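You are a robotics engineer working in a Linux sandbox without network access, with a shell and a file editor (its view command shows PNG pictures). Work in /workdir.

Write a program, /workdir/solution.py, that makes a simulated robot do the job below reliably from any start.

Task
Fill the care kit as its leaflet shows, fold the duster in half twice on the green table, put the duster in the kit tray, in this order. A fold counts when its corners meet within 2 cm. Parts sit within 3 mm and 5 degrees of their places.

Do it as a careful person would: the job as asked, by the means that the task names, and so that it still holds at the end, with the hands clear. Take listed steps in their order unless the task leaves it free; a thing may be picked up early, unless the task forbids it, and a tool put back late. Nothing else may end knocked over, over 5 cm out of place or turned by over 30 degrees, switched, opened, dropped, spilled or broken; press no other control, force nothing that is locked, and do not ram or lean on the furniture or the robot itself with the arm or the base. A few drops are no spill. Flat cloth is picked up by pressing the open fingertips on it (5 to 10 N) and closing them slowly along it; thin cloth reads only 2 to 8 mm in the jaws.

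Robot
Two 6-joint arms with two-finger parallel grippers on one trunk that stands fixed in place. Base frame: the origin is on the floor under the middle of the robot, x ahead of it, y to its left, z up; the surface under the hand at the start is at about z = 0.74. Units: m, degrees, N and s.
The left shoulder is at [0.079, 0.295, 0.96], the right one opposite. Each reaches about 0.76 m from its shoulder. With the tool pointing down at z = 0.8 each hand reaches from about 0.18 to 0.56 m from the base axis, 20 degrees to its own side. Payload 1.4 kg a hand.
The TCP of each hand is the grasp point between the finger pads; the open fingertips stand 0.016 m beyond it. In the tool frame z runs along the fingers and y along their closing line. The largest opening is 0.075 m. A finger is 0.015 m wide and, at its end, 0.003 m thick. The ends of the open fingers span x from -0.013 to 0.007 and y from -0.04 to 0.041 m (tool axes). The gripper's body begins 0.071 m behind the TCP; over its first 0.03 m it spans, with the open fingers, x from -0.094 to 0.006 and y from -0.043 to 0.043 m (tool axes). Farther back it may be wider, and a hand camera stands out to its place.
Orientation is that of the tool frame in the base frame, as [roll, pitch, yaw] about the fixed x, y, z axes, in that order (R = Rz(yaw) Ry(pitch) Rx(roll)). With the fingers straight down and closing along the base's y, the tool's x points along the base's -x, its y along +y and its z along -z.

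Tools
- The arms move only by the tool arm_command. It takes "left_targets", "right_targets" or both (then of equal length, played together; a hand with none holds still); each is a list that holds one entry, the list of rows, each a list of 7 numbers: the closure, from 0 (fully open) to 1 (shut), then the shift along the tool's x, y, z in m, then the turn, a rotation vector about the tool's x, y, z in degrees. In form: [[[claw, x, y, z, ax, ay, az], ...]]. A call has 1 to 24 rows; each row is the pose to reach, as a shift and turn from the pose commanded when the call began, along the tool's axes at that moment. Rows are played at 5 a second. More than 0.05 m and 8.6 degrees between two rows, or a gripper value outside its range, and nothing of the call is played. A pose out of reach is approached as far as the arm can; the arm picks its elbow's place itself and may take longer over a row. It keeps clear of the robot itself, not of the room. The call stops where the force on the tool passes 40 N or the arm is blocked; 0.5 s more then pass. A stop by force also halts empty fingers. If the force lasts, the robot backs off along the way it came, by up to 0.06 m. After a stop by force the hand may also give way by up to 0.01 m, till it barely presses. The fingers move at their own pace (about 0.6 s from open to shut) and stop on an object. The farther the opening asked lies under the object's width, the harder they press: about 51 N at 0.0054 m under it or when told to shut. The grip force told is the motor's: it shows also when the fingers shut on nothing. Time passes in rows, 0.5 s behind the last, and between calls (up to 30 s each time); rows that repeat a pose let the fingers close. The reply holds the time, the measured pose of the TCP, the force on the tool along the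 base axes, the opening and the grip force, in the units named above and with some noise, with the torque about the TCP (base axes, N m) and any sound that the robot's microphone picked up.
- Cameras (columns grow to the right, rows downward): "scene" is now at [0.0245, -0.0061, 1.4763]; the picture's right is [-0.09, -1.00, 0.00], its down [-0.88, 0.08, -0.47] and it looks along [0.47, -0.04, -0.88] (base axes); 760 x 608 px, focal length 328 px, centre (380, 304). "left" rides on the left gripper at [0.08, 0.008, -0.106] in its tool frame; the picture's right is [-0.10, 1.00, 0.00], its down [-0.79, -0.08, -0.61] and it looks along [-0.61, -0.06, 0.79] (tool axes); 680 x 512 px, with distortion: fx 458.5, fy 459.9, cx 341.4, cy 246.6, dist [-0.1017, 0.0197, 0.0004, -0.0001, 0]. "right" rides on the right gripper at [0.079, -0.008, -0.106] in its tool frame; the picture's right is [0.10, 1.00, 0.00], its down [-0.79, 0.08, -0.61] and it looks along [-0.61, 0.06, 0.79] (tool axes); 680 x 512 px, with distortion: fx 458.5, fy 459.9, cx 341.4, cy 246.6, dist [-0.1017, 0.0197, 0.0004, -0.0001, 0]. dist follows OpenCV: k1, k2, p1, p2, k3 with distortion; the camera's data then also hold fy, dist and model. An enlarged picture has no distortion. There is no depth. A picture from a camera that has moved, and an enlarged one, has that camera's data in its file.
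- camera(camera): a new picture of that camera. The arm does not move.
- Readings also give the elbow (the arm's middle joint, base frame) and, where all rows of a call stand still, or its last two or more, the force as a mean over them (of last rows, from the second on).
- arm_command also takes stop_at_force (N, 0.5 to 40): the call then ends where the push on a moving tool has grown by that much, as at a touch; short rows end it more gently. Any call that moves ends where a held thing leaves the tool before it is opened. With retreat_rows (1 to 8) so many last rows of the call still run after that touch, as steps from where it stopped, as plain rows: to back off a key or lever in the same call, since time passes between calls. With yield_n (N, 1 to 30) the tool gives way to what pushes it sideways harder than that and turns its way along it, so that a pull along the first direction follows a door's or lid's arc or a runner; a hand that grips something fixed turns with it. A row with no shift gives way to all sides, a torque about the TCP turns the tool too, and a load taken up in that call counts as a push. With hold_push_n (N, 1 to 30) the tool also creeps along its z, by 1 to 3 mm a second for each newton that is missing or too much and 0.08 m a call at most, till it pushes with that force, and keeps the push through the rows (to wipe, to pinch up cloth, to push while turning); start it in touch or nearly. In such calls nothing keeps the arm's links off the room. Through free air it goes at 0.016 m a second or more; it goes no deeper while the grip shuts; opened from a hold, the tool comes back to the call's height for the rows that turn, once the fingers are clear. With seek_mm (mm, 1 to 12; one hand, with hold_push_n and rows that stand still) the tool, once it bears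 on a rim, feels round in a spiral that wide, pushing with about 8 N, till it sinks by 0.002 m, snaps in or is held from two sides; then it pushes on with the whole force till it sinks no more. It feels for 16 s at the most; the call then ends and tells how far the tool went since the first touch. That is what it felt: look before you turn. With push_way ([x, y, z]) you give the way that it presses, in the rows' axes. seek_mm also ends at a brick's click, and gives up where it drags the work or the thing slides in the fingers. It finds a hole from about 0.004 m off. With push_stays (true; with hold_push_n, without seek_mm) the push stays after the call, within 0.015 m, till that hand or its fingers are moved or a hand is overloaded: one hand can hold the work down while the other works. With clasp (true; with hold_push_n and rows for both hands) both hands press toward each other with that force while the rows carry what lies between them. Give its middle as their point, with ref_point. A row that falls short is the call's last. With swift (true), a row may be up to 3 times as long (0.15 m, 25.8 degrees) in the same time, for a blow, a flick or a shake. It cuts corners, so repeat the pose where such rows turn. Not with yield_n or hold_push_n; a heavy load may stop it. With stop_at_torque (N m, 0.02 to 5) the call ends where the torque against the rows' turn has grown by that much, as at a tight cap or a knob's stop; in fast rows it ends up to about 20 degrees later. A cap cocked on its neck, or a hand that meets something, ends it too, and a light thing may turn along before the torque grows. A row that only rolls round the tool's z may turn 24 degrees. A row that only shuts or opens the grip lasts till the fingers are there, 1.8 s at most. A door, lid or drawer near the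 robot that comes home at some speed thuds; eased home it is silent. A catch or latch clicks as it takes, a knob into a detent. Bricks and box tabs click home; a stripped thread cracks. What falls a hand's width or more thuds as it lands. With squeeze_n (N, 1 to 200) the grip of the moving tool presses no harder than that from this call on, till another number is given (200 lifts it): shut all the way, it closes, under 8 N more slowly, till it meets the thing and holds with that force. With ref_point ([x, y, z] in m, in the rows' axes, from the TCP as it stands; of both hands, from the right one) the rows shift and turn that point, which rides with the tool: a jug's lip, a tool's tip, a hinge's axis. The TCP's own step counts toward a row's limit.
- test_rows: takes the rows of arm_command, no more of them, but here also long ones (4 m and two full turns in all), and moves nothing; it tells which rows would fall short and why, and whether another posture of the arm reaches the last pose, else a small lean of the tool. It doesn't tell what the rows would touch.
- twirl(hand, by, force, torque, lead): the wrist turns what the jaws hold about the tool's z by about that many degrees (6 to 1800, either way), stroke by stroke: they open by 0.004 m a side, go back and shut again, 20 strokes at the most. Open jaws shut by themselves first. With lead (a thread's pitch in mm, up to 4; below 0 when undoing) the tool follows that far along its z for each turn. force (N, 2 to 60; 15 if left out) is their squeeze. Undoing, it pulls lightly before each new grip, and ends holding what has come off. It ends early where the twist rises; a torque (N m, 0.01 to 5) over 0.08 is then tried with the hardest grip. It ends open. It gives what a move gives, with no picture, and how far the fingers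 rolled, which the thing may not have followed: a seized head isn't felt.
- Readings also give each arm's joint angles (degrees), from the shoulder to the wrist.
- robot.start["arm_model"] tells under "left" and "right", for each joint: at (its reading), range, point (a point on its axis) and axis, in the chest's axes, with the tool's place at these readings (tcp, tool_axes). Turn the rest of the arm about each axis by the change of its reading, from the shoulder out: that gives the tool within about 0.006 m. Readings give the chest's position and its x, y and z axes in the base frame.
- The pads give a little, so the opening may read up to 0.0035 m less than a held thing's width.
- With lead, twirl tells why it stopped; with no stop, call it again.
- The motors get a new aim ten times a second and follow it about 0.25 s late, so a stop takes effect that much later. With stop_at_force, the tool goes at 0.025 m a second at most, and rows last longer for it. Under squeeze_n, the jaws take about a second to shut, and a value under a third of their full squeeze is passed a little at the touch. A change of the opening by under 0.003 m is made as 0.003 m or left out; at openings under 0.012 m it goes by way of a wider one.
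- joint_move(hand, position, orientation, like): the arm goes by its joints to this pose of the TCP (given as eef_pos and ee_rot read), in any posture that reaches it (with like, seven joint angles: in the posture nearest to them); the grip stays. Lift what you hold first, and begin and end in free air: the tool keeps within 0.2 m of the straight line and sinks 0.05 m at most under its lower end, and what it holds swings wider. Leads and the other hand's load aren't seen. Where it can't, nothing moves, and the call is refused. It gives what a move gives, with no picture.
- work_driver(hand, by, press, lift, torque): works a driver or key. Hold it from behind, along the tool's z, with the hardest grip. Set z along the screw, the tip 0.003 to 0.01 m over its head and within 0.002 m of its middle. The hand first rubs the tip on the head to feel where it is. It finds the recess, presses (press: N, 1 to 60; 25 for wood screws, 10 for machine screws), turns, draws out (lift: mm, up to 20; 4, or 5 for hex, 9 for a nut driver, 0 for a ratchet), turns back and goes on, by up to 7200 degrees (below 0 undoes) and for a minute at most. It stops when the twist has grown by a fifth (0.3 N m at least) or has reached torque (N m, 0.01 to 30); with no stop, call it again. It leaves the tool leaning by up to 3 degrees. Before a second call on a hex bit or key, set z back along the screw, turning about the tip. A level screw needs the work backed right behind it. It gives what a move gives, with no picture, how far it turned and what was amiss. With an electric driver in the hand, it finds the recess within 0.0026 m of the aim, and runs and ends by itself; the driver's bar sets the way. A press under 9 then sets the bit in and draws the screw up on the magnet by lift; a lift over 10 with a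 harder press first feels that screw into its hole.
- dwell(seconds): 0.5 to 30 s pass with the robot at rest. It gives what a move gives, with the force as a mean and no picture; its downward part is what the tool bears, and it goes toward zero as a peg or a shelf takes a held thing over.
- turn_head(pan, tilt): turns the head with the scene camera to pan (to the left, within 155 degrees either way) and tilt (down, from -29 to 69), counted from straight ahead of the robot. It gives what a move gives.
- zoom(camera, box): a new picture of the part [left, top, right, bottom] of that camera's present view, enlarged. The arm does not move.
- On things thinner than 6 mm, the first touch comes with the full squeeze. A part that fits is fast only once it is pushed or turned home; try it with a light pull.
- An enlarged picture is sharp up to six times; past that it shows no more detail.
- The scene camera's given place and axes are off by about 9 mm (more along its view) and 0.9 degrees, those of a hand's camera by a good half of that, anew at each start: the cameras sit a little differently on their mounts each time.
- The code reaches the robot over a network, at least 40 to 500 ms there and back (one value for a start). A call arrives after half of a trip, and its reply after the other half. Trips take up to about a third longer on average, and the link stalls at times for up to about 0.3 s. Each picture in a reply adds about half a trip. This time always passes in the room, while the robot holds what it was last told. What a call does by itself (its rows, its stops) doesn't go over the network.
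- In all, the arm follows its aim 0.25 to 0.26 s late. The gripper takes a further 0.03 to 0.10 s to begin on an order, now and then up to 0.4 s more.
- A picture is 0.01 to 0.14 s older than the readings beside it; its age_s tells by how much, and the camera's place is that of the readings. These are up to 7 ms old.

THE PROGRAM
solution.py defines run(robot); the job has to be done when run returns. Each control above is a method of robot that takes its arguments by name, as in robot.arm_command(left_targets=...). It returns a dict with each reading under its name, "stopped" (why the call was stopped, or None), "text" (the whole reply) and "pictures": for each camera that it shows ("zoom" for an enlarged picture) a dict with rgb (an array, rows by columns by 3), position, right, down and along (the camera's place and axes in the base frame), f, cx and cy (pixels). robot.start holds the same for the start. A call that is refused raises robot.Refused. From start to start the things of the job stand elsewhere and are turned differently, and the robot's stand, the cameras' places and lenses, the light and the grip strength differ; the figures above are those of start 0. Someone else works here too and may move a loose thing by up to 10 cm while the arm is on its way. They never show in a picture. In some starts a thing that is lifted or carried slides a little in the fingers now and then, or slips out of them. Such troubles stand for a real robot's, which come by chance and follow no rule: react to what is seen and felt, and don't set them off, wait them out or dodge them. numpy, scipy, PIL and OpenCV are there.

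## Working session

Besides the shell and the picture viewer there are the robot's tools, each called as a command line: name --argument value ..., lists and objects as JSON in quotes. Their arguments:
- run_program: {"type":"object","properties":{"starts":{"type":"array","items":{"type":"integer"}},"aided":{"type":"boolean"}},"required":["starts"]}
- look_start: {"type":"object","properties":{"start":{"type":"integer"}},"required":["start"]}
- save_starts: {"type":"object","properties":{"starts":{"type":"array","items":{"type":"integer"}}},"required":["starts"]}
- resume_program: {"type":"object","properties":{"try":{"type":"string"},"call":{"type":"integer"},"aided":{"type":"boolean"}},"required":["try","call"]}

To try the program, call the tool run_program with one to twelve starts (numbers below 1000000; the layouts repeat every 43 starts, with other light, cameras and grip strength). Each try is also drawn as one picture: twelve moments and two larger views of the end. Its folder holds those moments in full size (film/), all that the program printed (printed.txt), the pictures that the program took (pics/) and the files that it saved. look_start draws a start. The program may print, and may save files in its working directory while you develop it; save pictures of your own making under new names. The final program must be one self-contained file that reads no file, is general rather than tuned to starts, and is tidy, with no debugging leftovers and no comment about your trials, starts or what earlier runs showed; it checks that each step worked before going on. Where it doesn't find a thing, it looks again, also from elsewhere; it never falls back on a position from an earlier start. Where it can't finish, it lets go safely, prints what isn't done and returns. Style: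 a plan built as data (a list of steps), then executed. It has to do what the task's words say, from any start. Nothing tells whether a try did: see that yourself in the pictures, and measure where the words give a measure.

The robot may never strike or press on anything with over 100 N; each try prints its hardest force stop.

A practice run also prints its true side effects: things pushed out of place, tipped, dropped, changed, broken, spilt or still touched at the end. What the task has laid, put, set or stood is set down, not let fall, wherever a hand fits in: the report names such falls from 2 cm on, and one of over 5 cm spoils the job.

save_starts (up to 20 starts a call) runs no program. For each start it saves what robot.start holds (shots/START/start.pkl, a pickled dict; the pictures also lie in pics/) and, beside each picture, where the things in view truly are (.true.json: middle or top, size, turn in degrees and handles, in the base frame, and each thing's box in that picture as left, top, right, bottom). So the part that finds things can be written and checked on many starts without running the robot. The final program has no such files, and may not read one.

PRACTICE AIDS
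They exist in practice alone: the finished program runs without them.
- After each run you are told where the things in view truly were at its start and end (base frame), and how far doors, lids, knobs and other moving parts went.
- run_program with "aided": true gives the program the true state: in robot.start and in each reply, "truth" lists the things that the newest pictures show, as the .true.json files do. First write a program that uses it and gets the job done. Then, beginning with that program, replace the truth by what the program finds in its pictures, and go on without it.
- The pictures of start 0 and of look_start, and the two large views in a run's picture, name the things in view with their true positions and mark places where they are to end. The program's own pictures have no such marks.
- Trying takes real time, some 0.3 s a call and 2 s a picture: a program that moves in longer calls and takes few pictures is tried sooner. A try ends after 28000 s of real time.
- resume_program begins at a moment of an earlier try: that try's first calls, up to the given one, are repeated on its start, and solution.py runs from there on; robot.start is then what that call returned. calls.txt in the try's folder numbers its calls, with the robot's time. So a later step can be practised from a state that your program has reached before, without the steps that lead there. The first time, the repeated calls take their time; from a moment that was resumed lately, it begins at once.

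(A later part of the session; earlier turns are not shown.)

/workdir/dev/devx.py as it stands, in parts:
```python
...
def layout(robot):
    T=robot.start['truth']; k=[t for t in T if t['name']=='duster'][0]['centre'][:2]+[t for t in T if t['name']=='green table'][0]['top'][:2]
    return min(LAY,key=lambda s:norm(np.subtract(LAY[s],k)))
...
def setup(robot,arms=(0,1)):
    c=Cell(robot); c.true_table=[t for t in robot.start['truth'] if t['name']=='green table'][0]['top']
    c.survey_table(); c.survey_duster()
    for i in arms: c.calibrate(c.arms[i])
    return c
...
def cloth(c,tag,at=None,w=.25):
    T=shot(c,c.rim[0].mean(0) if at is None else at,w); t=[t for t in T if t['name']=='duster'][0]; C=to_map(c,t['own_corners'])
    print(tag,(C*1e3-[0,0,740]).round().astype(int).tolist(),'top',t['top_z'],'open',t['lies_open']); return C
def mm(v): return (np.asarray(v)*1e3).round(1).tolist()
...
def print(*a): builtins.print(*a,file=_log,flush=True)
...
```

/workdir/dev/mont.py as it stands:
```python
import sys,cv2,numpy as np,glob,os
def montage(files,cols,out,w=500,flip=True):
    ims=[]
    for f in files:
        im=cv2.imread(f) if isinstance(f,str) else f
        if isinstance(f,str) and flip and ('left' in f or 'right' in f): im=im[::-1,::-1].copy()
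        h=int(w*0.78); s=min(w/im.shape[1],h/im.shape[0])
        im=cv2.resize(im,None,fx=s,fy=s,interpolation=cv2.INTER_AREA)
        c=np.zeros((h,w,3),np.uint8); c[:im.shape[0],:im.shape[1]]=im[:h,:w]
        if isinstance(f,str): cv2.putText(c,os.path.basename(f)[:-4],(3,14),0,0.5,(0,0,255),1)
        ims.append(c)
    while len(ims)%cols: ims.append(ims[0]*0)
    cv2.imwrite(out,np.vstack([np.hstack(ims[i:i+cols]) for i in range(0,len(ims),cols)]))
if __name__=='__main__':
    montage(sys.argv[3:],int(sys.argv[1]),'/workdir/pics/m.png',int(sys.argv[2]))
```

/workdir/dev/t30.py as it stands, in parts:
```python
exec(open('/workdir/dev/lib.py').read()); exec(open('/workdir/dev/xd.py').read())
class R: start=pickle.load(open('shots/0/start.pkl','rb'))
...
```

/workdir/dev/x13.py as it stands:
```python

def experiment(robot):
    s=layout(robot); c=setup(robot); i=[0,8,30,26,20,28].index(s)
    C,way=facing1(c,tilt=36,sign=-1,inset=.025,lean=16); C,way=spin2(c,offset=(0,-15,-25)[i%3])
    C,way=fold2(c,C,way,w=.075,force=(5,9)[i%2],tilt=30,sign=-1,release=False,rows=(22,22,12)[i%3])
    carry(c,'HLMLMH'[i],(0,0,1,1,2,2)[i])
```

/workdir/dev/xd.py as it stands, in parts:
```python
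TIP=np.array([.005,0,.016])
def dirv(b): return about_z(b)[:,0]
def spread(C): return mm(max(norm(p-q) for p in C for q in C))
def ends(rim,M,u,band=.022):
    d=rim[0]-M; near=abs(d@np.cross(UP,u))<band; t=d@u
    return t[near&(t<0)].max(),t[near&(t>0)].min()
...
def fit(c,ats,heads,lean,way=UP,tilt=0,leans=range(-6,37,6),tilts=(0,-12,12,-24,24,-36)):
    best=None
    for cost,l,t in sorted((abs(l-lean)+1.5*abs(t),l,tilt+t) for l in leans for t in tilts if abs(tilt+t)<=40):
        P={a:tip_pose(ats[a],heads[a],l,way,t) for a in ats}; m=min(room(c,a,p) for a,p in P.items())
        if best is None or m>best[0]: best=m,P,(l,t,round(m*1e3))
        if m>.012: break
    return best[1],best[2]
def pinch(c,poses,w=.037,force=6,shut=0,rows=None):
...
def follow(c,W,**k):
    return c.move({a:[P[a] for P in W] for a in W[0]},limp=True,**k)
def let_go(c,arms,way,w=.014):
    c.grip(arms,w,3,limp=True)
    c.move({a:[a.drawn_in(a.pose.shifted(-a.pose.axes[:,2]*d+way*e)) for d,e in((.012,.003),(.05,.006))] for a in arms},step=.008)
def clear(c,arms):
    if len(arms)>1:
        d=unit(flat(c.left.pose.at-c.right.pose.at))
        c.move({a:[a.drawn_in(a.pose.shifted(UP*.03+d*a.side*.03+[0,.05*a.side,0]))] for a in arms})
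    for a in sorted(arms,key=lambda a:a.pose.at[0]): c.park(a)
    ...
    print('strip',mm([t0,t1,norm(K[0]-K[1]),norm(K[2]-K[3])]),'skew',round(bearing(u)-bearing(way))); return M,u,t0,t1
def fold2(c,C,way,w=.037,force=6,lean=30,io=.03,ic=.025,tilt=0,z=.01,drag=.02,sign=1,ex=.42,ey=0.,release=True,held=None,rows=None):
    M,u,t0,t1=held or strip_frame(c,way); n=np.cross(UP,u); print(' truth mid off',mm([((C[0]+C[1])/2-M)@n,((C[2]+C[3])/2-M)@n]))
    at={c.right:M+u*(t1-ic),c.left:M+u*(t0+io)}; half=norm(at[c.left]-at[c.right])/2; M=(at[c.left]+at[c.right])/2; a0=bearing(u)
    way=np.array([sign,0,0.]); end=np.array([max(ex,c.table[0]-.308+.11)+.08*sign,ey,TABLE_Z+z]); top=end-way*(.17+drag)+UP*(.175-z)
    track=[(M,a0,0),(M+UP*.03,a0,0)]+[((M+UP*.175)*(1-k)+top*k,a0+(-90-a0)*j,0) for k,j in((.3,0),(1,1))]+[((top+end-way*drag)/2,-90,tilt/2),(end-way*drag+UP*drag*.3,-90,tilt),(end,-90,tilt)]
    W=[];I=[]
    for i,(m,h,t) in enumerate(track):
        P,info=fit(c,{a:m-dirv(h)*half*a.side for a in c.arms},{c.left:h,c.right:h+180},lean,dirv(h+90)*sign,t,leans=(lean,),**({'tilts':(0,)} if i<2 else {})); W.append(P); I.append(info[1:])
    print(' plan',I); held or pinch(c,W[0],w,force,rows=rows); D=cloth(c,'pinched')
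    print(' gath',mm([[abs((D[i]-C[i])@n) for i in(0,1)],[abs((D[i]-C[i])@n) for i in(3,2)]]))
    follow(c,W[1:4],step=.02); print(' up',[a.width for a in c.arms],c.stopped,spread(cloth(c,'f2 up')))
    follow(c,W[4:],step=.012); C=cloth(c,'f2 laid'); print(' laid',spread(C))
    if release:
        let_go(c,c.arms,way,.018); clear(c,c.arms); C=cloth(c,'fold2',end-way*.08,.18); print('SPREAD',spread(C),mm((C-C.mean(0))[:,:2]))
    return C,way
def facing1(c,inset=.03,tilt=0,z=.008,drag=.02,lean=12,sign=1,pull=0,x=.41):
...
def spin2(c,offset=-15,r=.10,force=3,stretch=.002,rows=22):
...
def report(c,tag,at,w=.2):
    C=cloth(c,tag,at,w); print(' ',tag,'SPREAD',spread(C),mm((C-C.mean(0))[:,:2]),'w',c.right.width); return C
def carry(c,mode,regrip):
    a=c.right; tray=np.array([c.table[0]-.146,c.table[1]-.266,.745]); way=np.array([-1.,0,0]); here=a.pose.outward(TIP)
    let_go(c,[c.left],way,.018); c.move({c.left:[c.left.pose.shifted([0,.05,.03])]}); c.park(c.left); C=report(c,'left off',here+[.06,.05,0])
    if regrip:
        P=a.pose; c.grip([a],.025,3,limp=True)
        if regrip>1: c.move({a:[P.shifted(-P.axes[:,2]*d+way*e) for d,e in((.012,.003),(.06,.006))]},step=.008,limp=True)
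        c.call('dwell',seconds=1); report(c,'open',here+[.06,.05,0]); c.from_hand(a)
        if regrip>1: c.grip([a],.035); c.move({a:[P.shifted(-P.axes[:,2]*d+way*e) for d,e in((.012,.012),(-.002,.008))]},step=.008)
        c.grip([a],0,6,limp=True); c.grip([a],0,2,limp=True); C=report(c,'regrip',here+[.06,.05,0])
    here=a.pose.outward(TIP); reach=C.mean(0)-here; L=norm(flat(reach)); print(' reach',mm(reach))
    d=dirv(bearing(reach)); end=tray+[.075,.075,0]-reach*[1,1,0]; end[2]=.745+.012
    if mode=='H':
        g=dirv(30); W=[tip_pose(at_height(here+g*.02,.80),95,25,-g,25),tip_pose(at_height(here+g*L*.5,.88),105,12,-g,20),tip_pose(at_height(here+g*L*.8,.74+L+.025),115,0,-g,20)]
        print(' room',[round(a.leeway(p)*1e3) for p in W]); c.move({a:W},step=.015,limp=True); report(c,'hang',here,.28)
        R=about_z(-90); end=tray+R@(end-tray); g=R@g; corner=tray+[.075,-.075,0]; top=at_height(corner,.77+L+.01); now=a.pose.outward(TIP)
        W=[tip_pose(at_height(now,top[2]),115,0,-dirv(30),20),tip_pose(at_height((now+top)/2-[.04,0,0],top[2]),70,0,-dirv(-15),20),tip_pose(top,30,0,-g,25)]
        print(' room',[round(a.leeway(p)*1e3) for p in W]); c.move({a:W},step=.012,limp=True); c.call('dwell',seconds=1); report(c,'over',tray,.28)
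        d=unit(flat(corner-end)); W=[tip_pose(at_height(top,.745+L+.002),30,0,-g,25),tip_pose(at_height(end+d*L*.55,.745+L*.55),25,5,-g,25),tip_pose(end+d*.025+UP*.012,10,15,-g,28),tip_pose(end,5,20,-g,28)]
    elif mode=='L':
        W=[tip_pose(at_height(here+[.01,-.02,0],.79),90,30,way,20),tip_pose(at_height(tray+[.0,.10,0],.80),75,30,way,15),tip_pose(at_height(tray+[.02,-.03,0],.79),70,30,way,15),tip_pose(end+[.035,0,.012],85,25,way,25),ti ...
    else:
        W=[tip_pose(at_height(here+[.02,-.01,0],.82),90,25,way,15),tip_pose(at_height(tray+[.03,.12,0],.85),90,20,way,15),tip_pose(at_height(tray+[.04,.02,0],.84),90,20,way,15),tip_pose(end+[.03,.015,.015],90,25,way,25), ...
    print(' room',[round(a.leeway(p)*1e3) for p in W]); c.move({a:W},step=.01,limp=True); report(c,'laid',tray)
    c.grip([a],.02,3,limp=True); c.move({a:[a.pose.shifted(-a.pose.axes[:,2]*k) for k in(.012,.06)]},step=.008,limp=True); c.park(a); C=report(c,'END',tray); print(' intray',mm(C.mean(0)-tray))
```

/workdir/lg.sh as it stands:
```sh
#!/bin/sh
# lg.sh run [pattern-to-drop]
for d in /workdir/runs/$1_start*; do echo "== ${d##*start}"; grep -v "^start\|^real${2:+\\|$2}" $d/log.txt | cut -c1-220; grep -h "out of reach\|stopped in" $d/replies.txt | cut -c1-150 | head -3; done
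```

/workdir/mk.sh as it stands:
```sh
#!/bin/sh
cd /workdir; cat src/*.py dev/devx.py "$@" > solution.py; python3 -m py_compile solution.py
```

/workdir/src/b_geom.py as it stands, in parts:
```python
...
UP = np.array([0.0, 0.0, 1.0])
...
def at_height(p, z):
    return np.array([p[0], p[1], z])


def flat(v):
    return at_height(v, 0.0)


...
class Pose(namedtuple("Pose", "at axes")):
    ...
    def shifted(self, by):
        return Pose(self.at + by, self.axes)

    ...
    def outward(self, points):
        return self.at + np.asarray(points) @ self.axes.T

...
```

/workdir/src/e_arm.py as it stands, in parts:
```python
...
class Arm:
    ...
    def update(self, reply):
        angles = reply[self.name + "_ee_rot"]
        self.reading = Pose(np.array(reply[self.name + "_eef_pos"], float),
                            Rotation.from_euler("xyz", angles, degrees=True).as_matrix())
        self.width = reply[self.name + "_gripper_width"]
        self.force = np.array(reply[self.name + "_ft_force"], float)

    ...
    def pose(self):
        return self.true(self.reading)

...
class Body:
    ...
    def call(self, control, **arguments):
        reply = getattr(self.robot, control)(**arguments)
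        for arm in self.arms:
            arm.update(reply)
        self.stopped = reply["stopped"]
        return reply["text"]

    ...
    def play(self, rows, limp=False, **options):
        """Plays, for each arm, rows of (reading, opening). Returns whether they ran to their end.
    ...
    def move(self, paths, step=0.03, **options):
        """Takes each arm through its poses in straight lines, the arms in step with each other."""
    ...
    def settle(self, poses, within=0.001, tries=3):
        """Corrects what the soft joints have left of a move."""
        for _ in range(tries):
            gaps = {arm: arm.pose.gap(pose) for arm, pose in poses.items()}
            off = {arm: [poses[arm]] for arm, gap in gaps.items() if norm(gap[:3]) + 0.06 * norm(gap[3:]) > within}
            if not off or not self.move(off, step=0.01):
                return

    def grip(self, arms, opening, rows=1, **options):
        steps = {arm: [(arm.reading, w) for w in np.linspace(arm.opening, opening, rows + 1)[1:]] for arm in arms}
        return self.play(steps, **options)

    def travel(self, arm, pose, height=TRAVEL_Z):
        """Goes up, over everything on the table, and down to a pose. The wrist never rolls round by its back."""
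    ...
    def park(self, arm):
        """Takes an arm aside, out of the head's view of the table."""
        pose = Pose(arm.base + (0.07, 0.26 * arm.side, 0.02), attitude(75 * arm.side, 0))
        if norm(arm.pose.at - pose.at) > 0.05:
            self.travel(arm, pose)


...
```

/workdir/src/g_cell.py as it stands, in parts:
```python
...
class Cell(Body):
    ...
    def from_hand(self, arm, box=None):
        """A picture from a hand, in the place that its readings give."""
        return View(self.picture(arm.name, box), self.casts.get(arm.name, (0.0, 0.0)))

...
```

View /workdir/pics/m.png

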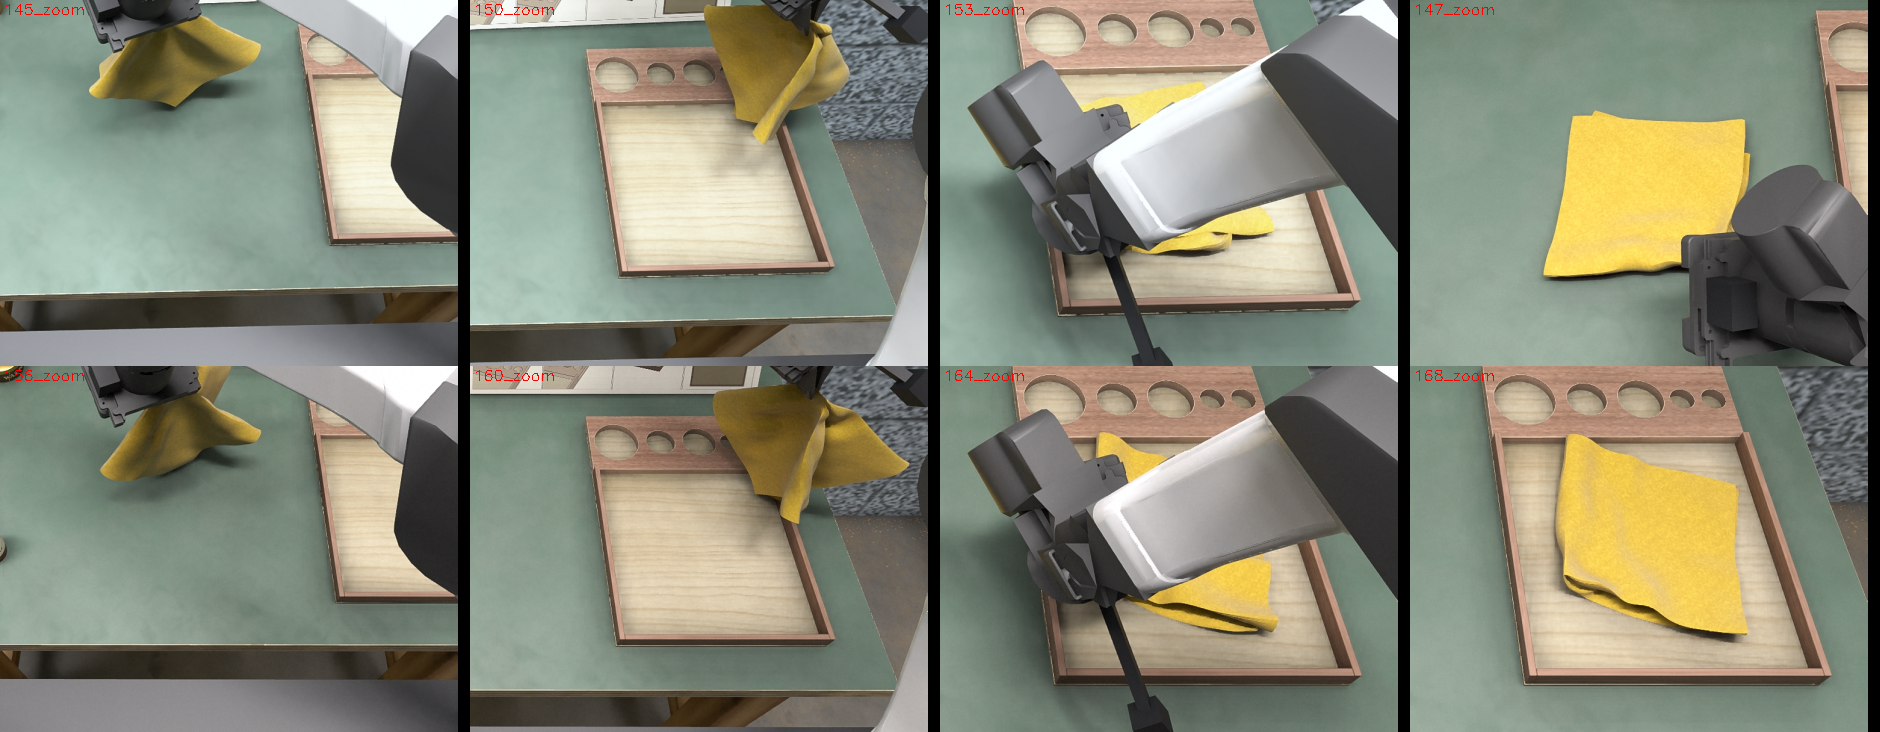

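```bash
cd /workdir && cat >> dev/xd.py <<'E'
def pinch2(c,poses,w=.062,force=9,stroke=.036,rise=.003,slow=1):
    arms=list(poses); c.grip(arms,w)
    for arm,p in poses.items(): c.travel(arm,p.shifted(-p.axes[:,2]*.04),height=.84)
    low={a:p.shifted(UP*.009) for a,p in poses.items()}
    c.move({a:[p] for a,p in low.items()},step=.01); c.settle(low)
    way=np.mean([a.reading.axes.T@-UP for a in poses],0).tolist(); off=lambda:[mm(a.pose.outward(TIP)-p.outward(TIP)) for a,p in poses.items()]
    c.grip(arms,w,6,hold_push_n=force,push_way=way); A=off()
    ws=np.repeat(np.linspace(w,w-stroke,int(stroke/.0032)+1)[1:],slow).tolist(); ws+=ws[-1:]
    c.play({a:[(a.reading,x) for x in ws] for a in arms},limp=True,hold_push_n=force,push_way=way); B=off(); wb=[a.width for a in arms]
    if c.peek: cloth(c,'ridge'); c.from_hand(c.left)
    up={a:a.pose.shifted(UP*rise) for a in arms}; c.move({a:[p.shifted(UP*.001)] for a,p in up.items()},limp=True); c.settle(up,tries=2)
    c.grip(arms,0,6,limp=True); c.grip(arms,0,2,limp=True)
    print(' pressed',A,'ridge',B,wb,'shut',off(),'w',[a.width for a in poses])
    if c.peek: c.from_hand(c.left)
def hang_lay(c,arms,ats,heads,lean,goal,tilt=30,L=.15,drag=.02,z=.01,floor=.74,clear=.03,tag='lay'):
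    """ats: where tips are now; goal: where their middle ends."""
    m0=np.mean(list(ats.values()),0); rel={a:flat(p-m0) for a,p in ats.items()}; X=np.array([1.,0,0]); way=-X; end=at_height(goal,floor+z); top=at_height(end+X*(L+drag),floor+L+clear)
    track=[(m0+X*.01+UP*.03,tilt),(at_height(m0+X*L*.55,.74+L*.6),tilt*.7),(at_height(m0+X*L*.8,top[2]+.005),tilt*.5),((m0+X*L*.8+top)/2*[1,1,0]+UP*(top[2]+.005),tilt*.5),(top,tilt*.5),(at_height(top,floor+L+.005),tilt*.5),((top+end+X*drag)/2-UP*clear/2,tilt*.6),(end+X*drag+UP*drag*.3,tilt),(end,tilt)]
    W=[];I=[]
    for m,t in track:
        P={};J=[]
        for a in arms:
            Q,info=fit(c,{a:m+rel[a]},{a:heads[a]},lean,way,t,leans=range(lean-6*(len(arms)==1),60,6),tilts=(0,12,24)); P.update(Q); J.append(info)
        W.append(P); I.append(J)
    print(' carry plan',I)
    follow(c,W[:5],step=.015); report(c,tag+' hang',goal,.28); follow(c,W[5:],step=.01); return report(c,tag+' laid',goal)
def carry2(c,mode,regrip,lean):
    tray=np.array([c.table[0]-.146,c.table[1]-.266,.745]); way=np.array([-1.,0,0]); a=c.right; here=a.pose.outward(TIP); arms=c.arms if mode=='two' else [a]
    if mode!='two': let_go(c,[c.left],way,.018); c.move({c.left:[c.left.pose.shifted([0,.05,.03])]}); c.park(c.left); C=report(c,'left off',here+[.06,.05,0])
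    if regrip or mode=='slide':
        c.grip(arms,.036 if mode=='slide' else .018,3,limp=True); c.call('dwell',seconds=1); report(c,'open',here+[.06,.05,0]); c.from_hand(a)
        if mode=='slide': c.move({a:[a.pose.shifted([.002,.055,.002])]},step=.006,limp=True); c.from_hand(a)
        c.grip(arms,0,6,limp=True); c.grip(arms,0,2,limp=True); C=report(c,'regrip',here+[.06,.05,0])
    goal=tray+[-.065,{'two':.015,'one':-.02,'slide':0}[mode],0]
    hang_lay(c,arms,{a:a.pose.outward(TIP) for a in arms},{c.left:-90,c.right:90},lean,goal,floor=.745,clear=.045)
    let_go(c,arms,way,.018); clear(c,arms); C=report(c,'END',tray); print(' intray',mm(C.mean(0)-tray))
E
python3 - <<'E'
s=open('/workdir/dev/xd.py').read()
s=s.replace("held or pinch(c,W[0],w,force,rows=rows)","held or pinch2(c,W[0],w,force,**k)").replace("held=None,rows=None):","held=None,L=.17,**k):")
s=s.replace("TABLE_Z+z]); top=end-way*(.17+drag)+UP*(.175-z)\n    track=[(M,a0,0),(M+UP*.03,a0,0)]+[((M+UP*.175)*(1-k)+top*k,a0+(-90-a0)*j,0) for k,j in((.3,0),(1,1))]+[((top+end-way*drag)/2,-90,tilt/2),(end-way*drag+UP*drag*.3,-90,tilt),(end,-90,tilt)]\n    W=[];I=[]\n    for i,(m,h,t) in enumerate(track):\n        P,info=fit(c,{a:m-dirv(h)*half*a.side","TABLE_Z+z]); top=end-way*(L+drag)+UP*(.175-z)\n    track=[(M,a0,0),(M+UP*.03,a0,0)]+[((M+UP*.175)*(1-q)+top*q,a0+(-90-a0)*j,0) for q,j in((.3,0),(1,1))]+[((top+end-way*drag)/2,-90,tilt/2),(end-way*drag+UP*drag*.3,-90,tilt),(end,-90,tilt)]\n    W=[];I=[]\n    for i,(m,h,t) in enumerate(track):\n        P,info=fit(c,{a:m-dirv(h)*half*a.side")
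s=s.replace("spread(cloth(c,'f2 up')))","(cloth(c,'f2 up')[:,2]*1e3-740).round())")
s=s.replace("print(' laid',spread(C))","print(' laid SPREAD',spread(C),mm((C-C.mean(0))[:,:2]))")
open('/workdir/dev/xd.py','w').write(s)
open('/workdir/dev/x14.py','w').write('''
def experiment(robot):
    s=layout(robot); c=setup(robot); i=[0,8,30,26,20,28].index(s); c.peek=True
    C,way=facing1(c,tilt=36,sign=-1,inset=.025,lean=16); C,way=spin2(c,offset=-15)
    mode=('two','slide','two','one','one','slide')[i]; lean=37 if mode=='one' else 30
    C,way=fold2(c,C,way,w=(.062,.056,.068)[i%3],force=(9,13)[i%2],tilt=30,sign=-1,release=False,slow=2,ic=.058 if mode=='one' else .028,io=.024,lean=lean,z=.006)
    carry2(c,mode,i in(2,4),lean)
''')
E
./mk.sh dev/xd.py dev/x14.py
```

```text
(no output)
```

run_program --starts '[0,8,30,26,20,28]' --aided true

```text
start 0: the program ran to its end; ended at 248 s after 131 calls; force stops 0; side effects: none; picture: runs/025_start0/film.png
truly, at the start (base frame, m): polish tin middle [0.356, 0.335, 0.755], turned 120.0 degrees; oil bottle middle [0.445, 0.283, 0.779], turned 68.0 degrees; buffing brush middle [0.637, 0.288, 0.759], turned 42.0 degrees; filler stick middle [0.701, 0.227, 0.765], turned -64.0 degrees; filler stick middle [0.264, 0.264, 0.765], turned -78.0 degrees; duster middle [0.423, 0.032, 0.74], its own corners [[0.253, 0.196, 0.741], [0.262, -0.128, 0.741], [0.585, -0.125, 0.741], [0.576, 0.198, 0.741]], 100% lying open; green table top [0.535, -0.02, 0.74], turned -90.0 degrees; kit tray top [0.389, -0.286, 0.745], turned -90.0 degrees; kit tray middle [0.43, -0.286, 0.753], turned -90.0 degrees
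truly, at the end (base frame, m): polish tin middle [0.356, 0.335, 0.755], turned 120.0 degrees; oil bottle middle [0.445, 0.283, 0.779], turned 68.0 degrees; buffing brush middle [0.637, 0.288, 0.759], turned 42.0 degrees; filler stick middle [0.701, 0.227, 0.765], turned -64.0 degrees; filler stick middle [0.264, 0.264, 0.765], turned -78.0 degrees; duster middle [0.378, -0.279, 0.749], its own corners [[0.486, -0.243, 0.746], [0.454, -0.195, 0.746], [0.453, -0.187, 0.746], [0.461, -0.24, 0.746]], 30% lying open; green table top [0.535, -0.02, 0.74], turned -90.0 degrees; kit tray top [0.389, -0.286, 0.745], turned -90.0 degrees

start 8: the program ran to its end; ended at 283 s after 143 calls; force stops 1, the hardest at 46 N; side effects: none; picture: runs/025_start8/film.png
truly, at the start (base frame, m): polish tin middle [0.301, 0.248, 0.755], turned 179.0 degrees; oil bottle middle [0.621, 0.328, 0.779], turned 78.0 degrees; buffing brush middle [0.386, 0.275, 0.759], turned 40.0 degrees; filler stick middle [0.478, 0.333, 0.765], turned -32.0 degrees; filler stick middle [0.456, 0.285, 0.765], turned -167.0 degrees; duster middle [0.434, 0.024, 0.74], its own corners [[0.269, 0.193, 0.741], [0.268, -0.131, 0.741], [0.591, -0.137, 0.741], [0.592, 0.186, 0.741]], 100% lying open; green table top [0.535, -0.02, 0.74], turned -90.0 degrees; kit tray top [0.389, -0.286, 0.745], turned -90.0 degrees; kit tray middle [0.43, -0.286, 0.753], turned -90.0 degrees
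truly, at the end (base frame, m): polish tin middle [0.301, 0.248, 0.755], turned 179.0 degrees; oil bottle middle [0.621, 0.328, 0.779], turned 78.0 degrees; buffing brush middle [0.386, 0.275, 0.759], turned 40.0 degrees; filler stick middle [0.478, 0.333, 0.765], turned -32.0 degrees; filler stick middle [0.456, 0.285, 0.765], turned -167.0 degrees; duster middle [0.408, -0.287, 0.76], its own corners [[0.425, -0.243, 0.745], [0.533, -0.328, 0.76], [0.456, -0.207, 0.746], [0.444, -0.248, 0.746]], 26% lying open; green table top [0.535, -0.02, 0.74], turned -90.0 degrees; kit tray top [0.389, -0.286, 0.745], turned -90.0 degrees

start 30: the program ran to its end; ended at 289 s after 138 calls; force stops 0; side effects: none; picture: runs/025_start30/film.png
truly, at the start (base frame, m): polish tin middle [0.379, 0.441, 0.755], turned -51.0 degrees; oil bottle middle [0.397, 0.304, 0.779], turned 178.0 degrees; buffing brush middle [0.605, 0.307, 0.759], turned 144.0 degrees; filler stick middle [0.347, 0.27, 0.765], turned -53.0 degrees; filler stick middle [0.492, 0.451, 0.765], turned -105.0 degrees; duster middle [0.452, 0.068, 0.74], its own corners [[0.27, 0.22, 0.741], [0.301, -0.102, 0.741], [0.623, -0.078, 0.741], [0.592, 0.244, 0.741]], 100% lying open; green table top [0.535, 0.03, 0.74], turned -90.0 degrees; kit tray top [0.389, -0.236, 0.745], turned -90.0 degrees; kit tray middle [0.43, -0.236, 0.753], turned -90.0 degrees
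truly, at the end (base frame, m): polish tin middle [0.379, 0.441, 0.755], turned -51.0 degrees; oil bottle middle [0.397, 0.304, 0.779], turned 178.0 degrees; buffing brush middle [0.605, 0.307, 0.759], turned 144.0 degrees; filler stick middle [0.347, 0.27, 0.765], turned -53.0 degrees; filler stick middle [0.492, 0.451, 0.765], turned -105.0 degrees; duster middle [0.373, -0.232, 0.75], its own corners [[0.475, -0.174, 0.746], [0.448, -0.156, 0.746], [0.448, -0.151, 0.747], [0.436, -0.161, 0.746]], 28% lying open; green table top [0.535, 0.03, 0.74], turned -90.0 degrees; kit tray top [0.389, -0.236, 0.745], turned -90.0 degrees

start 26: the program ran to its end; ended at 308 s after 134 calls; force stops 0; side effects: none; picture: runs/025_start26/film.png
truly, at the start (base frame, m): polish tin middle [0.307, 0.231, 0.755], turned -177.0 degrees; oil bottle middle [0.482, 0.204, 0.779], turned -85.0 degrees; buffing brush middle [0.605, 0.262, 0.759], turned 98.0 degrees; filler stick middle [0.368, 0.268, 0.765], turned -46.0 degrees; filler stick middle [0.535, 0.211, 0.765], turned -162.0 degrees; duster middle [0.427, -0.013, 0.74], its own corners [[0.267, 0.161, 0.741], [0.256, -0.162, 0.741], [0.579, -0.18, 0.741], [0.59, 0.143, 0.741]], 100% lying open; green table top [0.535, -0.07, 0.74], turned -90.0 degrees; kit tray top [0.389, -0.336, 0.745], turned -90.0 degrees; kit tray middle [0.43, -0.336, 0.753], turned -90.0 degrees
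truly, at the end (base frame, m): polish tin middle [0.307, 0.231, 0.755], turned -177.0 degrees; oil bottle middle [0.482, 0.204, 0.779], turned -85.0 degrees; buffing brush middle [0.605, 0.262, 0.759], turned 98.0 degrees; filler stick middle [0.368, 0.268, 0.765], turned -46.0 degrees; filler stick middle [0.535, 0.211, 0.765], turned -162.0 degrees; duster middle [0.405, -0.348, 0.755], its own corners [[0.496, -0.292, 0.746], [0.487, -0.267, 0.746], [0.481, -0.271, 0.747], [0.454, -0.31, 0.746]], 26% lying open; green table top [0.535, -0.07, 0.74], turned -90.0 degrees; kit tray top [0.389, -0.336, 0.745], turned -90.0 degrees

start 20: the program ran to its end; ended at 324 s after 139 calls; force stops 0; side effects: none; picture: runs/025_start20/film.png
truly, at the start (base frame, m): polish tin middle [0.699, 0.158, 0.755], turned 107.0 degrees; oil bottle middle [0.356, 0.321, 0.779], turned -22.0 degrees; buffing brush middle [0.277, 0.382, 0.759], turned -9.0 degrees; filler stick middle [0.501, 0.25, 0.765], turned -168.0 degrees; filler stick middle [0.353, 0.246, 0.765], turned -26.0 degrees; duster middle [0.42, 0.011, 0.74], its own corners [[0.242, 0.168, 0.741], [0.265, -0.155, 0.741], [0.587, -0.139, 0.741], [0.565, 0.183, 0.741]], 100% lying open; green table top [0.535, -0.02, 0.74], turned -90.0 degrees; kit tray top [0.389, -0.286, 0.745], turned -90.0 degrees; kit tray middle [0.43, -0.286, 0.753], turned -90.0 degrees
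truly, at the end (base frame, m): polish tin middle [0.699, 0.158, 0.755], turned 107.0 degrees; oil bottle middle [0.356, 0.321, 0.779], turned -22.0 degrees; buffing brush middle [0.277, 0.382, 0.759], turned -9.0 degrees; filler stick middle [0.501, 0.25, 0.765], turned -168.0 degrees; filler stick middle [0.353, 0.246, 0.765], turned -26.0 degrees; duster middle [0.415, -0.318, 0.76], its own corners [[0.446, -0.255, 0.746], [0.476, -0.326, 0.746], [0.473, -0.237, 0.749], [0.452, -0.256, 0.746]], 28% lying open; green table top [0.535, -0.02, 0.74], turned -90.0 degrees; kit tray top [0.389, -0.286, 0.745], turned -90.0 degrees

start 28: the program ran to its end; ended at 265 s after 143 calls; force stops 1, the hardest at 44 N; side effects: none; picture: runs/025_start28/film.png
truly, at the start (base frame, m): polish tin middle [0.632, 0.287, 0.755], turned 166.0 degrees; oil bottle middle [0.336, 0.251, 0.779], turned -75.0 degrees; buffing brush middle [0.282, 0.401, 0.759], turned -177.0 degrees; filler stick middle [0.551, 0.331, 0.765], turned 133.0 degrees; filler stick middle [0.334, 0.373, 0.765], turned -18.0 degrees; duster middle [0.435, 0.049, 0.74], its own corners [[0.238, 0.181, 0.741], [0.303, -0.136, 0.741], [0.621, -0.077, 0.741], [0.556, 0.239, 0.741]], 100% lying open; green table top [0.535, -0.02, 0.74], turned -90.0 degrees; kit tray top [0.389, -0.286, 0.745], turned -90.0 degrees; kit tray middle [0.43, -0.286, 0.753], turned -90.0 degrees
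truly, at the end (base frame, m): polish tin middle [0.632, 0.287, 0.755], turned 166.0 degrees; oil bottle middle [0.336, 0.251, 0.779], turned -75.0 degrees; buffing brush middle [0.282, 0.401, 0.759], turned -177.0 degrees; filler stick middle [0.551, 0.331, 0.765], turned 133.0 degrees; filler stick middle [0.334, 0.373, 0.765], turned -18.0 degrees; duster middle [0.379, -0.263, 0.757], its own corners [[0.437, -0.193, 0.746], [0.449, -0.193, 0.75], [0.449, -0.183, 0.751], [0.397, -0.234, 0.745]], 21% lying open; green table top [0.535, -0.02, 0.74], turned -90.0 degrees; kit tray top [0.389, -0.286, 0.745], turned -90.0 degrees
```

```bash
cd /workdir; ./lg.sh 025 "^f1\|^ hang \[\|^fold1\|^ plan\|^turned\|^f2\|^left off\|^open\|^regrip\|^lay\|^END\|^ spin\|^ spun\|^ laid \[\|^ carry plan\|^strip"
```

```text
== 0
 pressed [[-0.9, -0.1, 0.9], [-0.6, -0.7, -2.1]] shut [[3.2, -0.5, 1.1], [1.6, 1.0, -1.6]] w [0.0018, 0.0018]
GAPS [2.9, 6.1] [-1.1, 6.0]
GAPS [-3.1, 3.9] [-5.0, -1.1] angle -2 len 320.7
 truth mid off [-3.0, 1.0]
ridge [[276, 84, 1], [557, 70, 1], [562, 71, 2], [282, 80, 2]] top 0.765 open 0.44
 pressed [[1.1, -0.7, 1.2], [-0.9, -0.0, -1.6]] ridge [[4.1, -5.3, 1.2], [2.2, 4.0, -1.8]] [0.0245, 0.025] shut [[5.3, -4.6, 3.9], [1.8, 4.5, 2.1]] w [0.0032, 0.0022]
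pinched [[268, 63, 1], [550, 75, 1], [552, 75, 2], [280, 63, 2]] top 0.766 open 0.43
 gath [[15.4, 23.2], [24.3, 26.2]]
 up [0.0032, 0.0022] None [11. 47. 57. 33.]
 laid SPREAD 61.6 [[24.7, -25.8], [-7.0, 16.6], [-9.2, 25.6], [-8.5, -16.4]]
  lay hang SPREAD 71.7 [[-3.3, -24.6], [8.9, 19.7], [20.8, 24.9], [-26.4, -20.0]] w 0.0022
  lay laid SPREAD 64.1 [[23.2, -26.1], [-10.6, 21.3], [-10.7, 28.3], [-1.9, -23.5]] w 0.0022
  END SPREAD 65.0 [[23.0, -26.4], [-9.9, 21.1], [-11.0, 29.1], [-2.1, -23.8]] w 0.0177
 intray [77.8, 68.6, 1.0]
stopped in row 5 (right hand): the held thing left the tool; the commanded pose is now the measured one
right hand out of reach, approached as far as the arm can: row 3 (row 3: joint 6 at its end (1 is at the shoulder); short by 0.004 m and 0.0 degrees)
right hand out of reach, approached as far as the arm can: row 1 (row 1: joint 6 at its end (1 is at the shoulder); short by 0.028 m and 0.0 degrees)
== 20
 pressed [[1.4, 0.1, 0.4], [-0.6, 0.4, -1.5]] shut [[3.1, -1.2, 0.7], [1.5, 1.3, -1.4]] w [0.0019, 0.0017]
GAPS [3.0, 5.0] [0.0, 5.0]
GAPS [-3.0, 4.0] [-4.0, -1.0] angle -3 len 320.5
 truth mid off [-2.5, 1.0]
ridge [[277, 94, 1], [561, 73, 1], [561, 74, 2], [283, 90, 2]] top 0.76 open 0.45
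 pressed [[0.2, -0.1, 1.5], [1.5, 4.4, -0.9]] ridge [[3.3, -1.8, 1.5], [4.1, 5.9, -1.1]] [0.0197, 0.0197] shut [[2.6, 0.6, 3.1], [3.4, 4.2, 0.6]] w [0.0021, 0.0017]
pinched [[272, 92, 1], [562, 80, 1], [545, 96, 1], [282, 90, 2]] top 0.763 open 0.47
 gath [[18.0, 12.0], [25.0, 32.9]]
 up [0.0021, 0.0017] None [ 1.  1. 59. 35.]
 laid SPREAD 214.8 [[-65.6, -18.0], [80.0, -113.6], [-9.1, 81.8], [-5.3, 49.8]]
  left off SPREAD 213.9 [[-65.6, -18.5], [80.0, -113.1], [-9.1, 81.3], [-5.3, 50.3]] w 0.0017
  open SPREAD 215.3 [[-65.3, -17.7], [79.2, -114.4], [-8.9, 82.0], [-5.0, 50.0]] w 0.0185
  regrip SPREAD 215.8 [[-65.1, -18.2], [78.5, -114.8], [-8.6, 82.5], [-4.8, 50.5]] w 0.0017
  lay hang SPREAD 89.9 [[-24.2, 12.6], [3.5, -53.5], [26.8, 20.4], [-6.2, 20.5]] w 0.0017
  lay laid SPREAD 88.2 [[-15.7, 12.8], [14.0, -57.3], [11.4, 30.7], [-9.7, 13.8]] w 0.0017
  END SPREAD 89.1 [[-15.7, 13.6], [14.0, -57.6], [11.4, 31.4], [-9.7, 12.5]] w 0.0185
 intray [71.7, 17.8, 1.8]
right hand out of reach, approached as far as the arm can: row 4 (row 4: joint 6 at its end (1 is at the shoulder); short by 0.01 m and 0.0 degrees)
== 26
 pressed [[-1.6, 0.6, -2.0], [-0.5, 0.4, -0.5]] shut [[1.5, -0.2, -1.8], [0.2, 1.1, -0.1]] w [0.0018, 0.0016]
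GAPS [3.9, 5.0] [-0.1, 5.0]
GAPS [-3.1, 5.0] [-5.0, -1.1] angle -3 len 320.9
 truth mid off [-3.0, 1.1]
ridge [[288, 91, 1], [564, 75, 1], [568, 76, 2], [294, 87, 2]] top 0.77 open 0.45
 pressed [[2.3, -5.2, -1.8], [0.2, 2.4, -0.7]] ridge [[5.0, -9.5, -2.0], [3.8, 6.4, -0.8]] [0.0248, 0.0258] shut [[5.5, -8.3, 0.6], [1.7, 5.2, 1.4]] w [0.0028, 0.0022]
pinched [[292, 88, 1], [556, 77, 1], [545, 78, 4], [321, 89, 2]] top 0.774 open 0.4
 gath [[29.9, 26.3], [55.8, 42.3]]
 up [0.0028, 0.0022] None [18. 54. 61. 76.]
 laid SPREAD 101.7 [[32.9, -11.6], [16.7, 9.2], [18.7, 3.2], [-68.2, -0.7]]
  left off SPREAD 104.0 [[32.6, -11.6], [18.4, 8.2], [19.5, 2.2], [-70.5, 1.2]] w 0.0022
  lay hang SPREAD 50.2 [[-5.2, -7.1], [0.5, 19.0], [15.6, 14.2], [-11.0, -26.1]] w 0.0022
  lay laid SPREAD 54.8 [[16.1, -6.8], [7.8, 18.1], [1.8, 14.0], [-25.7, -25.3]] w 0.0022
  END SPREAD 54.2 [[16.6, -6.8], [7.3, 18.1], [1.3, 14.0], [-25.2, -25.3]] w 0.0178
 intray [92.8, 50.4, 1.2]
stopped in row 17 (right hand): the held thing left the tool; the commanded pose is now the measured one
stopped in row 5 (right hand): the held thing left the tool; the commanded pose is now the measured one
right hand out of reach, approached as far as the arm can: row 2 (row 2: joint 6 at its end (1 is at the shoulder); short by 0.01 m and 1.0 degrees)
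== 28
 pressed [[1.1, -0.7, 1.2], [-0.9, -0.3, -0.9]] shut [[2.6, -0.7, 1.4], [0.4, 0.3, -1.2]] w [0.0018, 0.0017]
GAPS [6.0, 6.0] [-1.0, 4.0]
GAPS [-3.0, 7.0] [-4.0, -1.0] angle -3 len 321.8
 truth mid off [-2.9, 0.6]
ridge [[283, 87, 1], [565, 65, 1], [570, 66, 2], [288, 83, 2]] top 0.768 open 0.46
 pressed [[0.6, -2.4, 0.5], [0.5, 2.0, -1.4]] ridge [[2.1, -6.3, 0.9], [1.3, 5.5, -1.1]] [0.0318, 0.0316] shut [[3.4, -4.6, 3.2], [2.6, 5.9, 1.1]] w [0.0026, 0.0023]
pinched [[276, 72, 1], [558, 65, 1], [560, 65, 2], [289, 72, 2]] top 0.769 open 0.42
 gath [[14.2, 25.0], [24.1, 27.0]]
 up [0.0026, 0.0023] None [10. 44. 53. 30.]
 laid SPREAD 36.5 [[21.7, -5.0], [-2.3, -3.0], [-5.2, 7.0], [-14.2, 1.0]]
  left off SPREAD 37.3 [[22.5, -4.8], [-2.5, -2.7], [-5.5, 7.3], [-14.5, 0.3]] w 0.0023
  open SPREAD 37.3 [[22.5, -5.0], [-2.5, -3.0], [-5.5, 8.0], [-14.5, 0.0]] w 0.0362
  regrip SPREAD 37.5 [[22.7, -5.5], [-3.3, -2.5], [-5.2, 7.5], [-14.2, 0.5]] w 0.0024
  lay hang SPREAD 59.8 [[16.0, -3.0], [9.0, 5.0], [14.0, 6.0], [-39.0, -7.9]] w 0.0023
  lay laid SPREAD 70.2 [[4.5, 7.7], [15.5, 6.7], [15.5, 16.7], [-35.5, -31.2]] w 0.0024
  END SPREAD 73.1 [[4.0, 7.7], [16.0, 7.7], [16.0, 17.7], [-36.1, -33.2]] w 0.0178
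 intray [43.7, 85.4, 3.0]
stopped in row 5 (left hand): the held thing left the tool; the commanded pose is now the measured one
stopped in row 5 (right hand): the force on the tool passed its limit at 44 N (the readings are from after the stop); the commanded pose is now the me
right hand out of reach, approached as far as the arm can: row 6 (row 6: joint 6 at its end (1 is at the shoulder); short by 0.009 m and 0.0 degrees)
== 30
 pressed [[0.3, -0.3, 3.7], [0.7, -0.4, -0.4]] shut [[3.4, -1.1, 3.4], [1.4, -0.2, -0.3]] w [0.0019, 0.0017]
GAPS [5.0, 4.0] [-1.0, 5.0]
GAPS [-2.0, 7.0] [-4.0, -2.0] angle -2 len 318.5
 truth mid off [-3.3, -0.3]
ridge [[263, 83, 1], [548, 72, 1], [552, 74, 2], [268, 78, 2]] top 0.768 open 0.45
 pressed [[1.5, -2.0, 4.0], [0.3, 0.9, -0.3]] ridge [[3.0, -5.2, 4.0], [1.3, 5.1, -0.1]] [0.0318, 0.0316] shut [[2.6, -3.7, 6.5], [2.8, 3.9, 2.0]] w [0.0053, 0.0026]
pinched [[265, 71, 1], [543, 70, 1], [544, 70, 2], [284, 76, 2]] top 0.77 open 0.4
 gath [[18.0, 22.0], [35.0, 25.0]]
 up [0.0027, 0.0026] None [15. 43. 47. 38.]
 laid SPREAD 42.2 [[22.6, -17.1], [-3.5, 7.7], [-2.6, 10.7], [-16.5, -1.4]]
  open SPREAD 42.5 [[22.1, -17.6], [-3.0, 7.2], [-2.1, 11.2], [-17.0, -0.9]] w 0.018
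  regrip SPREAD 43.3 [[25.4, -16.3], [-4.8, 7.5], [-4.8, 11.5], [-15.7, -2.6]] w 0.0026
  lay hang SPREAD 47.4 [[-12.7, -15.1], [7.2, 5.0], [12.2, 8.1], [-6.8, 2.0]] w 0.0026
  lay laid SPREAD 42.1 [[24.8, -14.1], [-4.3, 5.7], [-5.3, 9.7], [-15.2, -1.3]] w 0.0026
  END SPREAD 41.1 [[23.3, -13.4], [-3.8, 4.5], [-3.8, 9.5], [-15.7, -0.6]] w 0.018
 intray [63.9, 75.0, 1.2]
stopped in row 5 (left hand): the held thing left the tool; the commanded pose is now the measured one
right hand out of reach, approached as far as the arm can: row 4 (row 4: joint 6 at its end (1 is at the shoulder); short by 0.011 m and 0.0 degrees)
right hand out of reach, approached as far as the arm can: row 1 (row 1: joint 6 at its end (1 is at the shoulder); short by 0.027 m and 0.0 degrees)
== 8
 pressed [[0.4, -0.8, -0.3], [-1.0, 0.2, -1.1]] shut [[2.3, -1.1, -0.1], [-0.3, 1.1, -0.9]] w [0.0018, 0.0018]
GAPS [3.0, 5.0] [-1.0, 6.0]
GAPS [-2.0, 4.0] [-5.0, -1.0] angle -3 len 318.6
 truth mid off [-3.4, 0.1]
ridge [[272, 84, 1], [555, 70, 1], [560, 71, 2], [276, 81, 2]] top 0.763 open 0.44
 pressed [[1.0, -2.4, 0.1], [1.2, 2.8, -1.5]] ridge [[2.4, -5.8, 0.1], [2.2, 6.3, -1.7]] [0.0201, 0.0195] shut [[4.3, -5.0, 2.4], [3.9, 6.5, 1.0]] w [0.003, 0.0018]
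pinched [[271, 84, 1], [550, 69, 1], [551, 69, 2], [283, 84, 2]] top 0.764 open 0.41
 gath [[17.0, 22.0], [27.0, 26.0]]
 up [0.0027, 0.0018] None [10. 46. 64. 34.]
 laid SPREAD 20.6 [[9.0, -2.8], [6.0, -1.8], [-11.0, 1.3], [-4.0, 3.3]]
  left off SPREAD 20.2 [[9.5, -1.6], [6.5, -2.5], [-10.5, -1.4], [-5.5, 5.5]] w 0.0018
  open SPREAD 19.1 [[9.2, -1.3], [6.2, -1.3], [-9.8, -1.2], [-5.7, 3.8]] w 0.0357
  regrip SPREAD 18.1 [[9.0, -1.3], [6.0, -1.3], [-9.0, -1.2], [-6.0, 3.8]] w 0.0018
  lay hang SPREAD 133.1 [[-45.7, 3.0], [84.1, -23.7], [-15.6, 20.8], [-22.8, -0.1]] w 0.0018
  lay laid SPREAD 143.6 [[-39.4, 13.7], [67.1, -71.9], [-8.2, 49.5], [-19.5, 8.6]] w 0.0018
  END SPREAD 144.1 [[-39.4, 13.7], [68.1, -71.9], [-8.2, 49.5], [-20.5, 8.6]] w 0.018
 intray [74.2, 29.9, 4.2]
stopped in row 4 (left hand): the held thing left the tool; the commanded pose is now the measured one
stopped in row 5 (right hand): the force on the tool passed its limit at 46 N (the readings are from after the stop); the commanded pose is now the me
```

```bash
cd /workdir && F=""; for s in 0 8 28 30; do P=runs/025_start$s/pics; L=($(ls $P/*_left.png | tail -2)); a=$(basename ${L[0]} | cut -c1-3); b=$(basename ${L[1]} | cut -c1-3); F="$F $P/$(printf %03d $((10#$a-1)))_zoom.png ${L[0]} ${L[1]} $P/$(printf %03d $((10#$b+1)))_zoom.png"; done; python3 dev/mont.py 4 480 $F
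```

```text
(no output)
```

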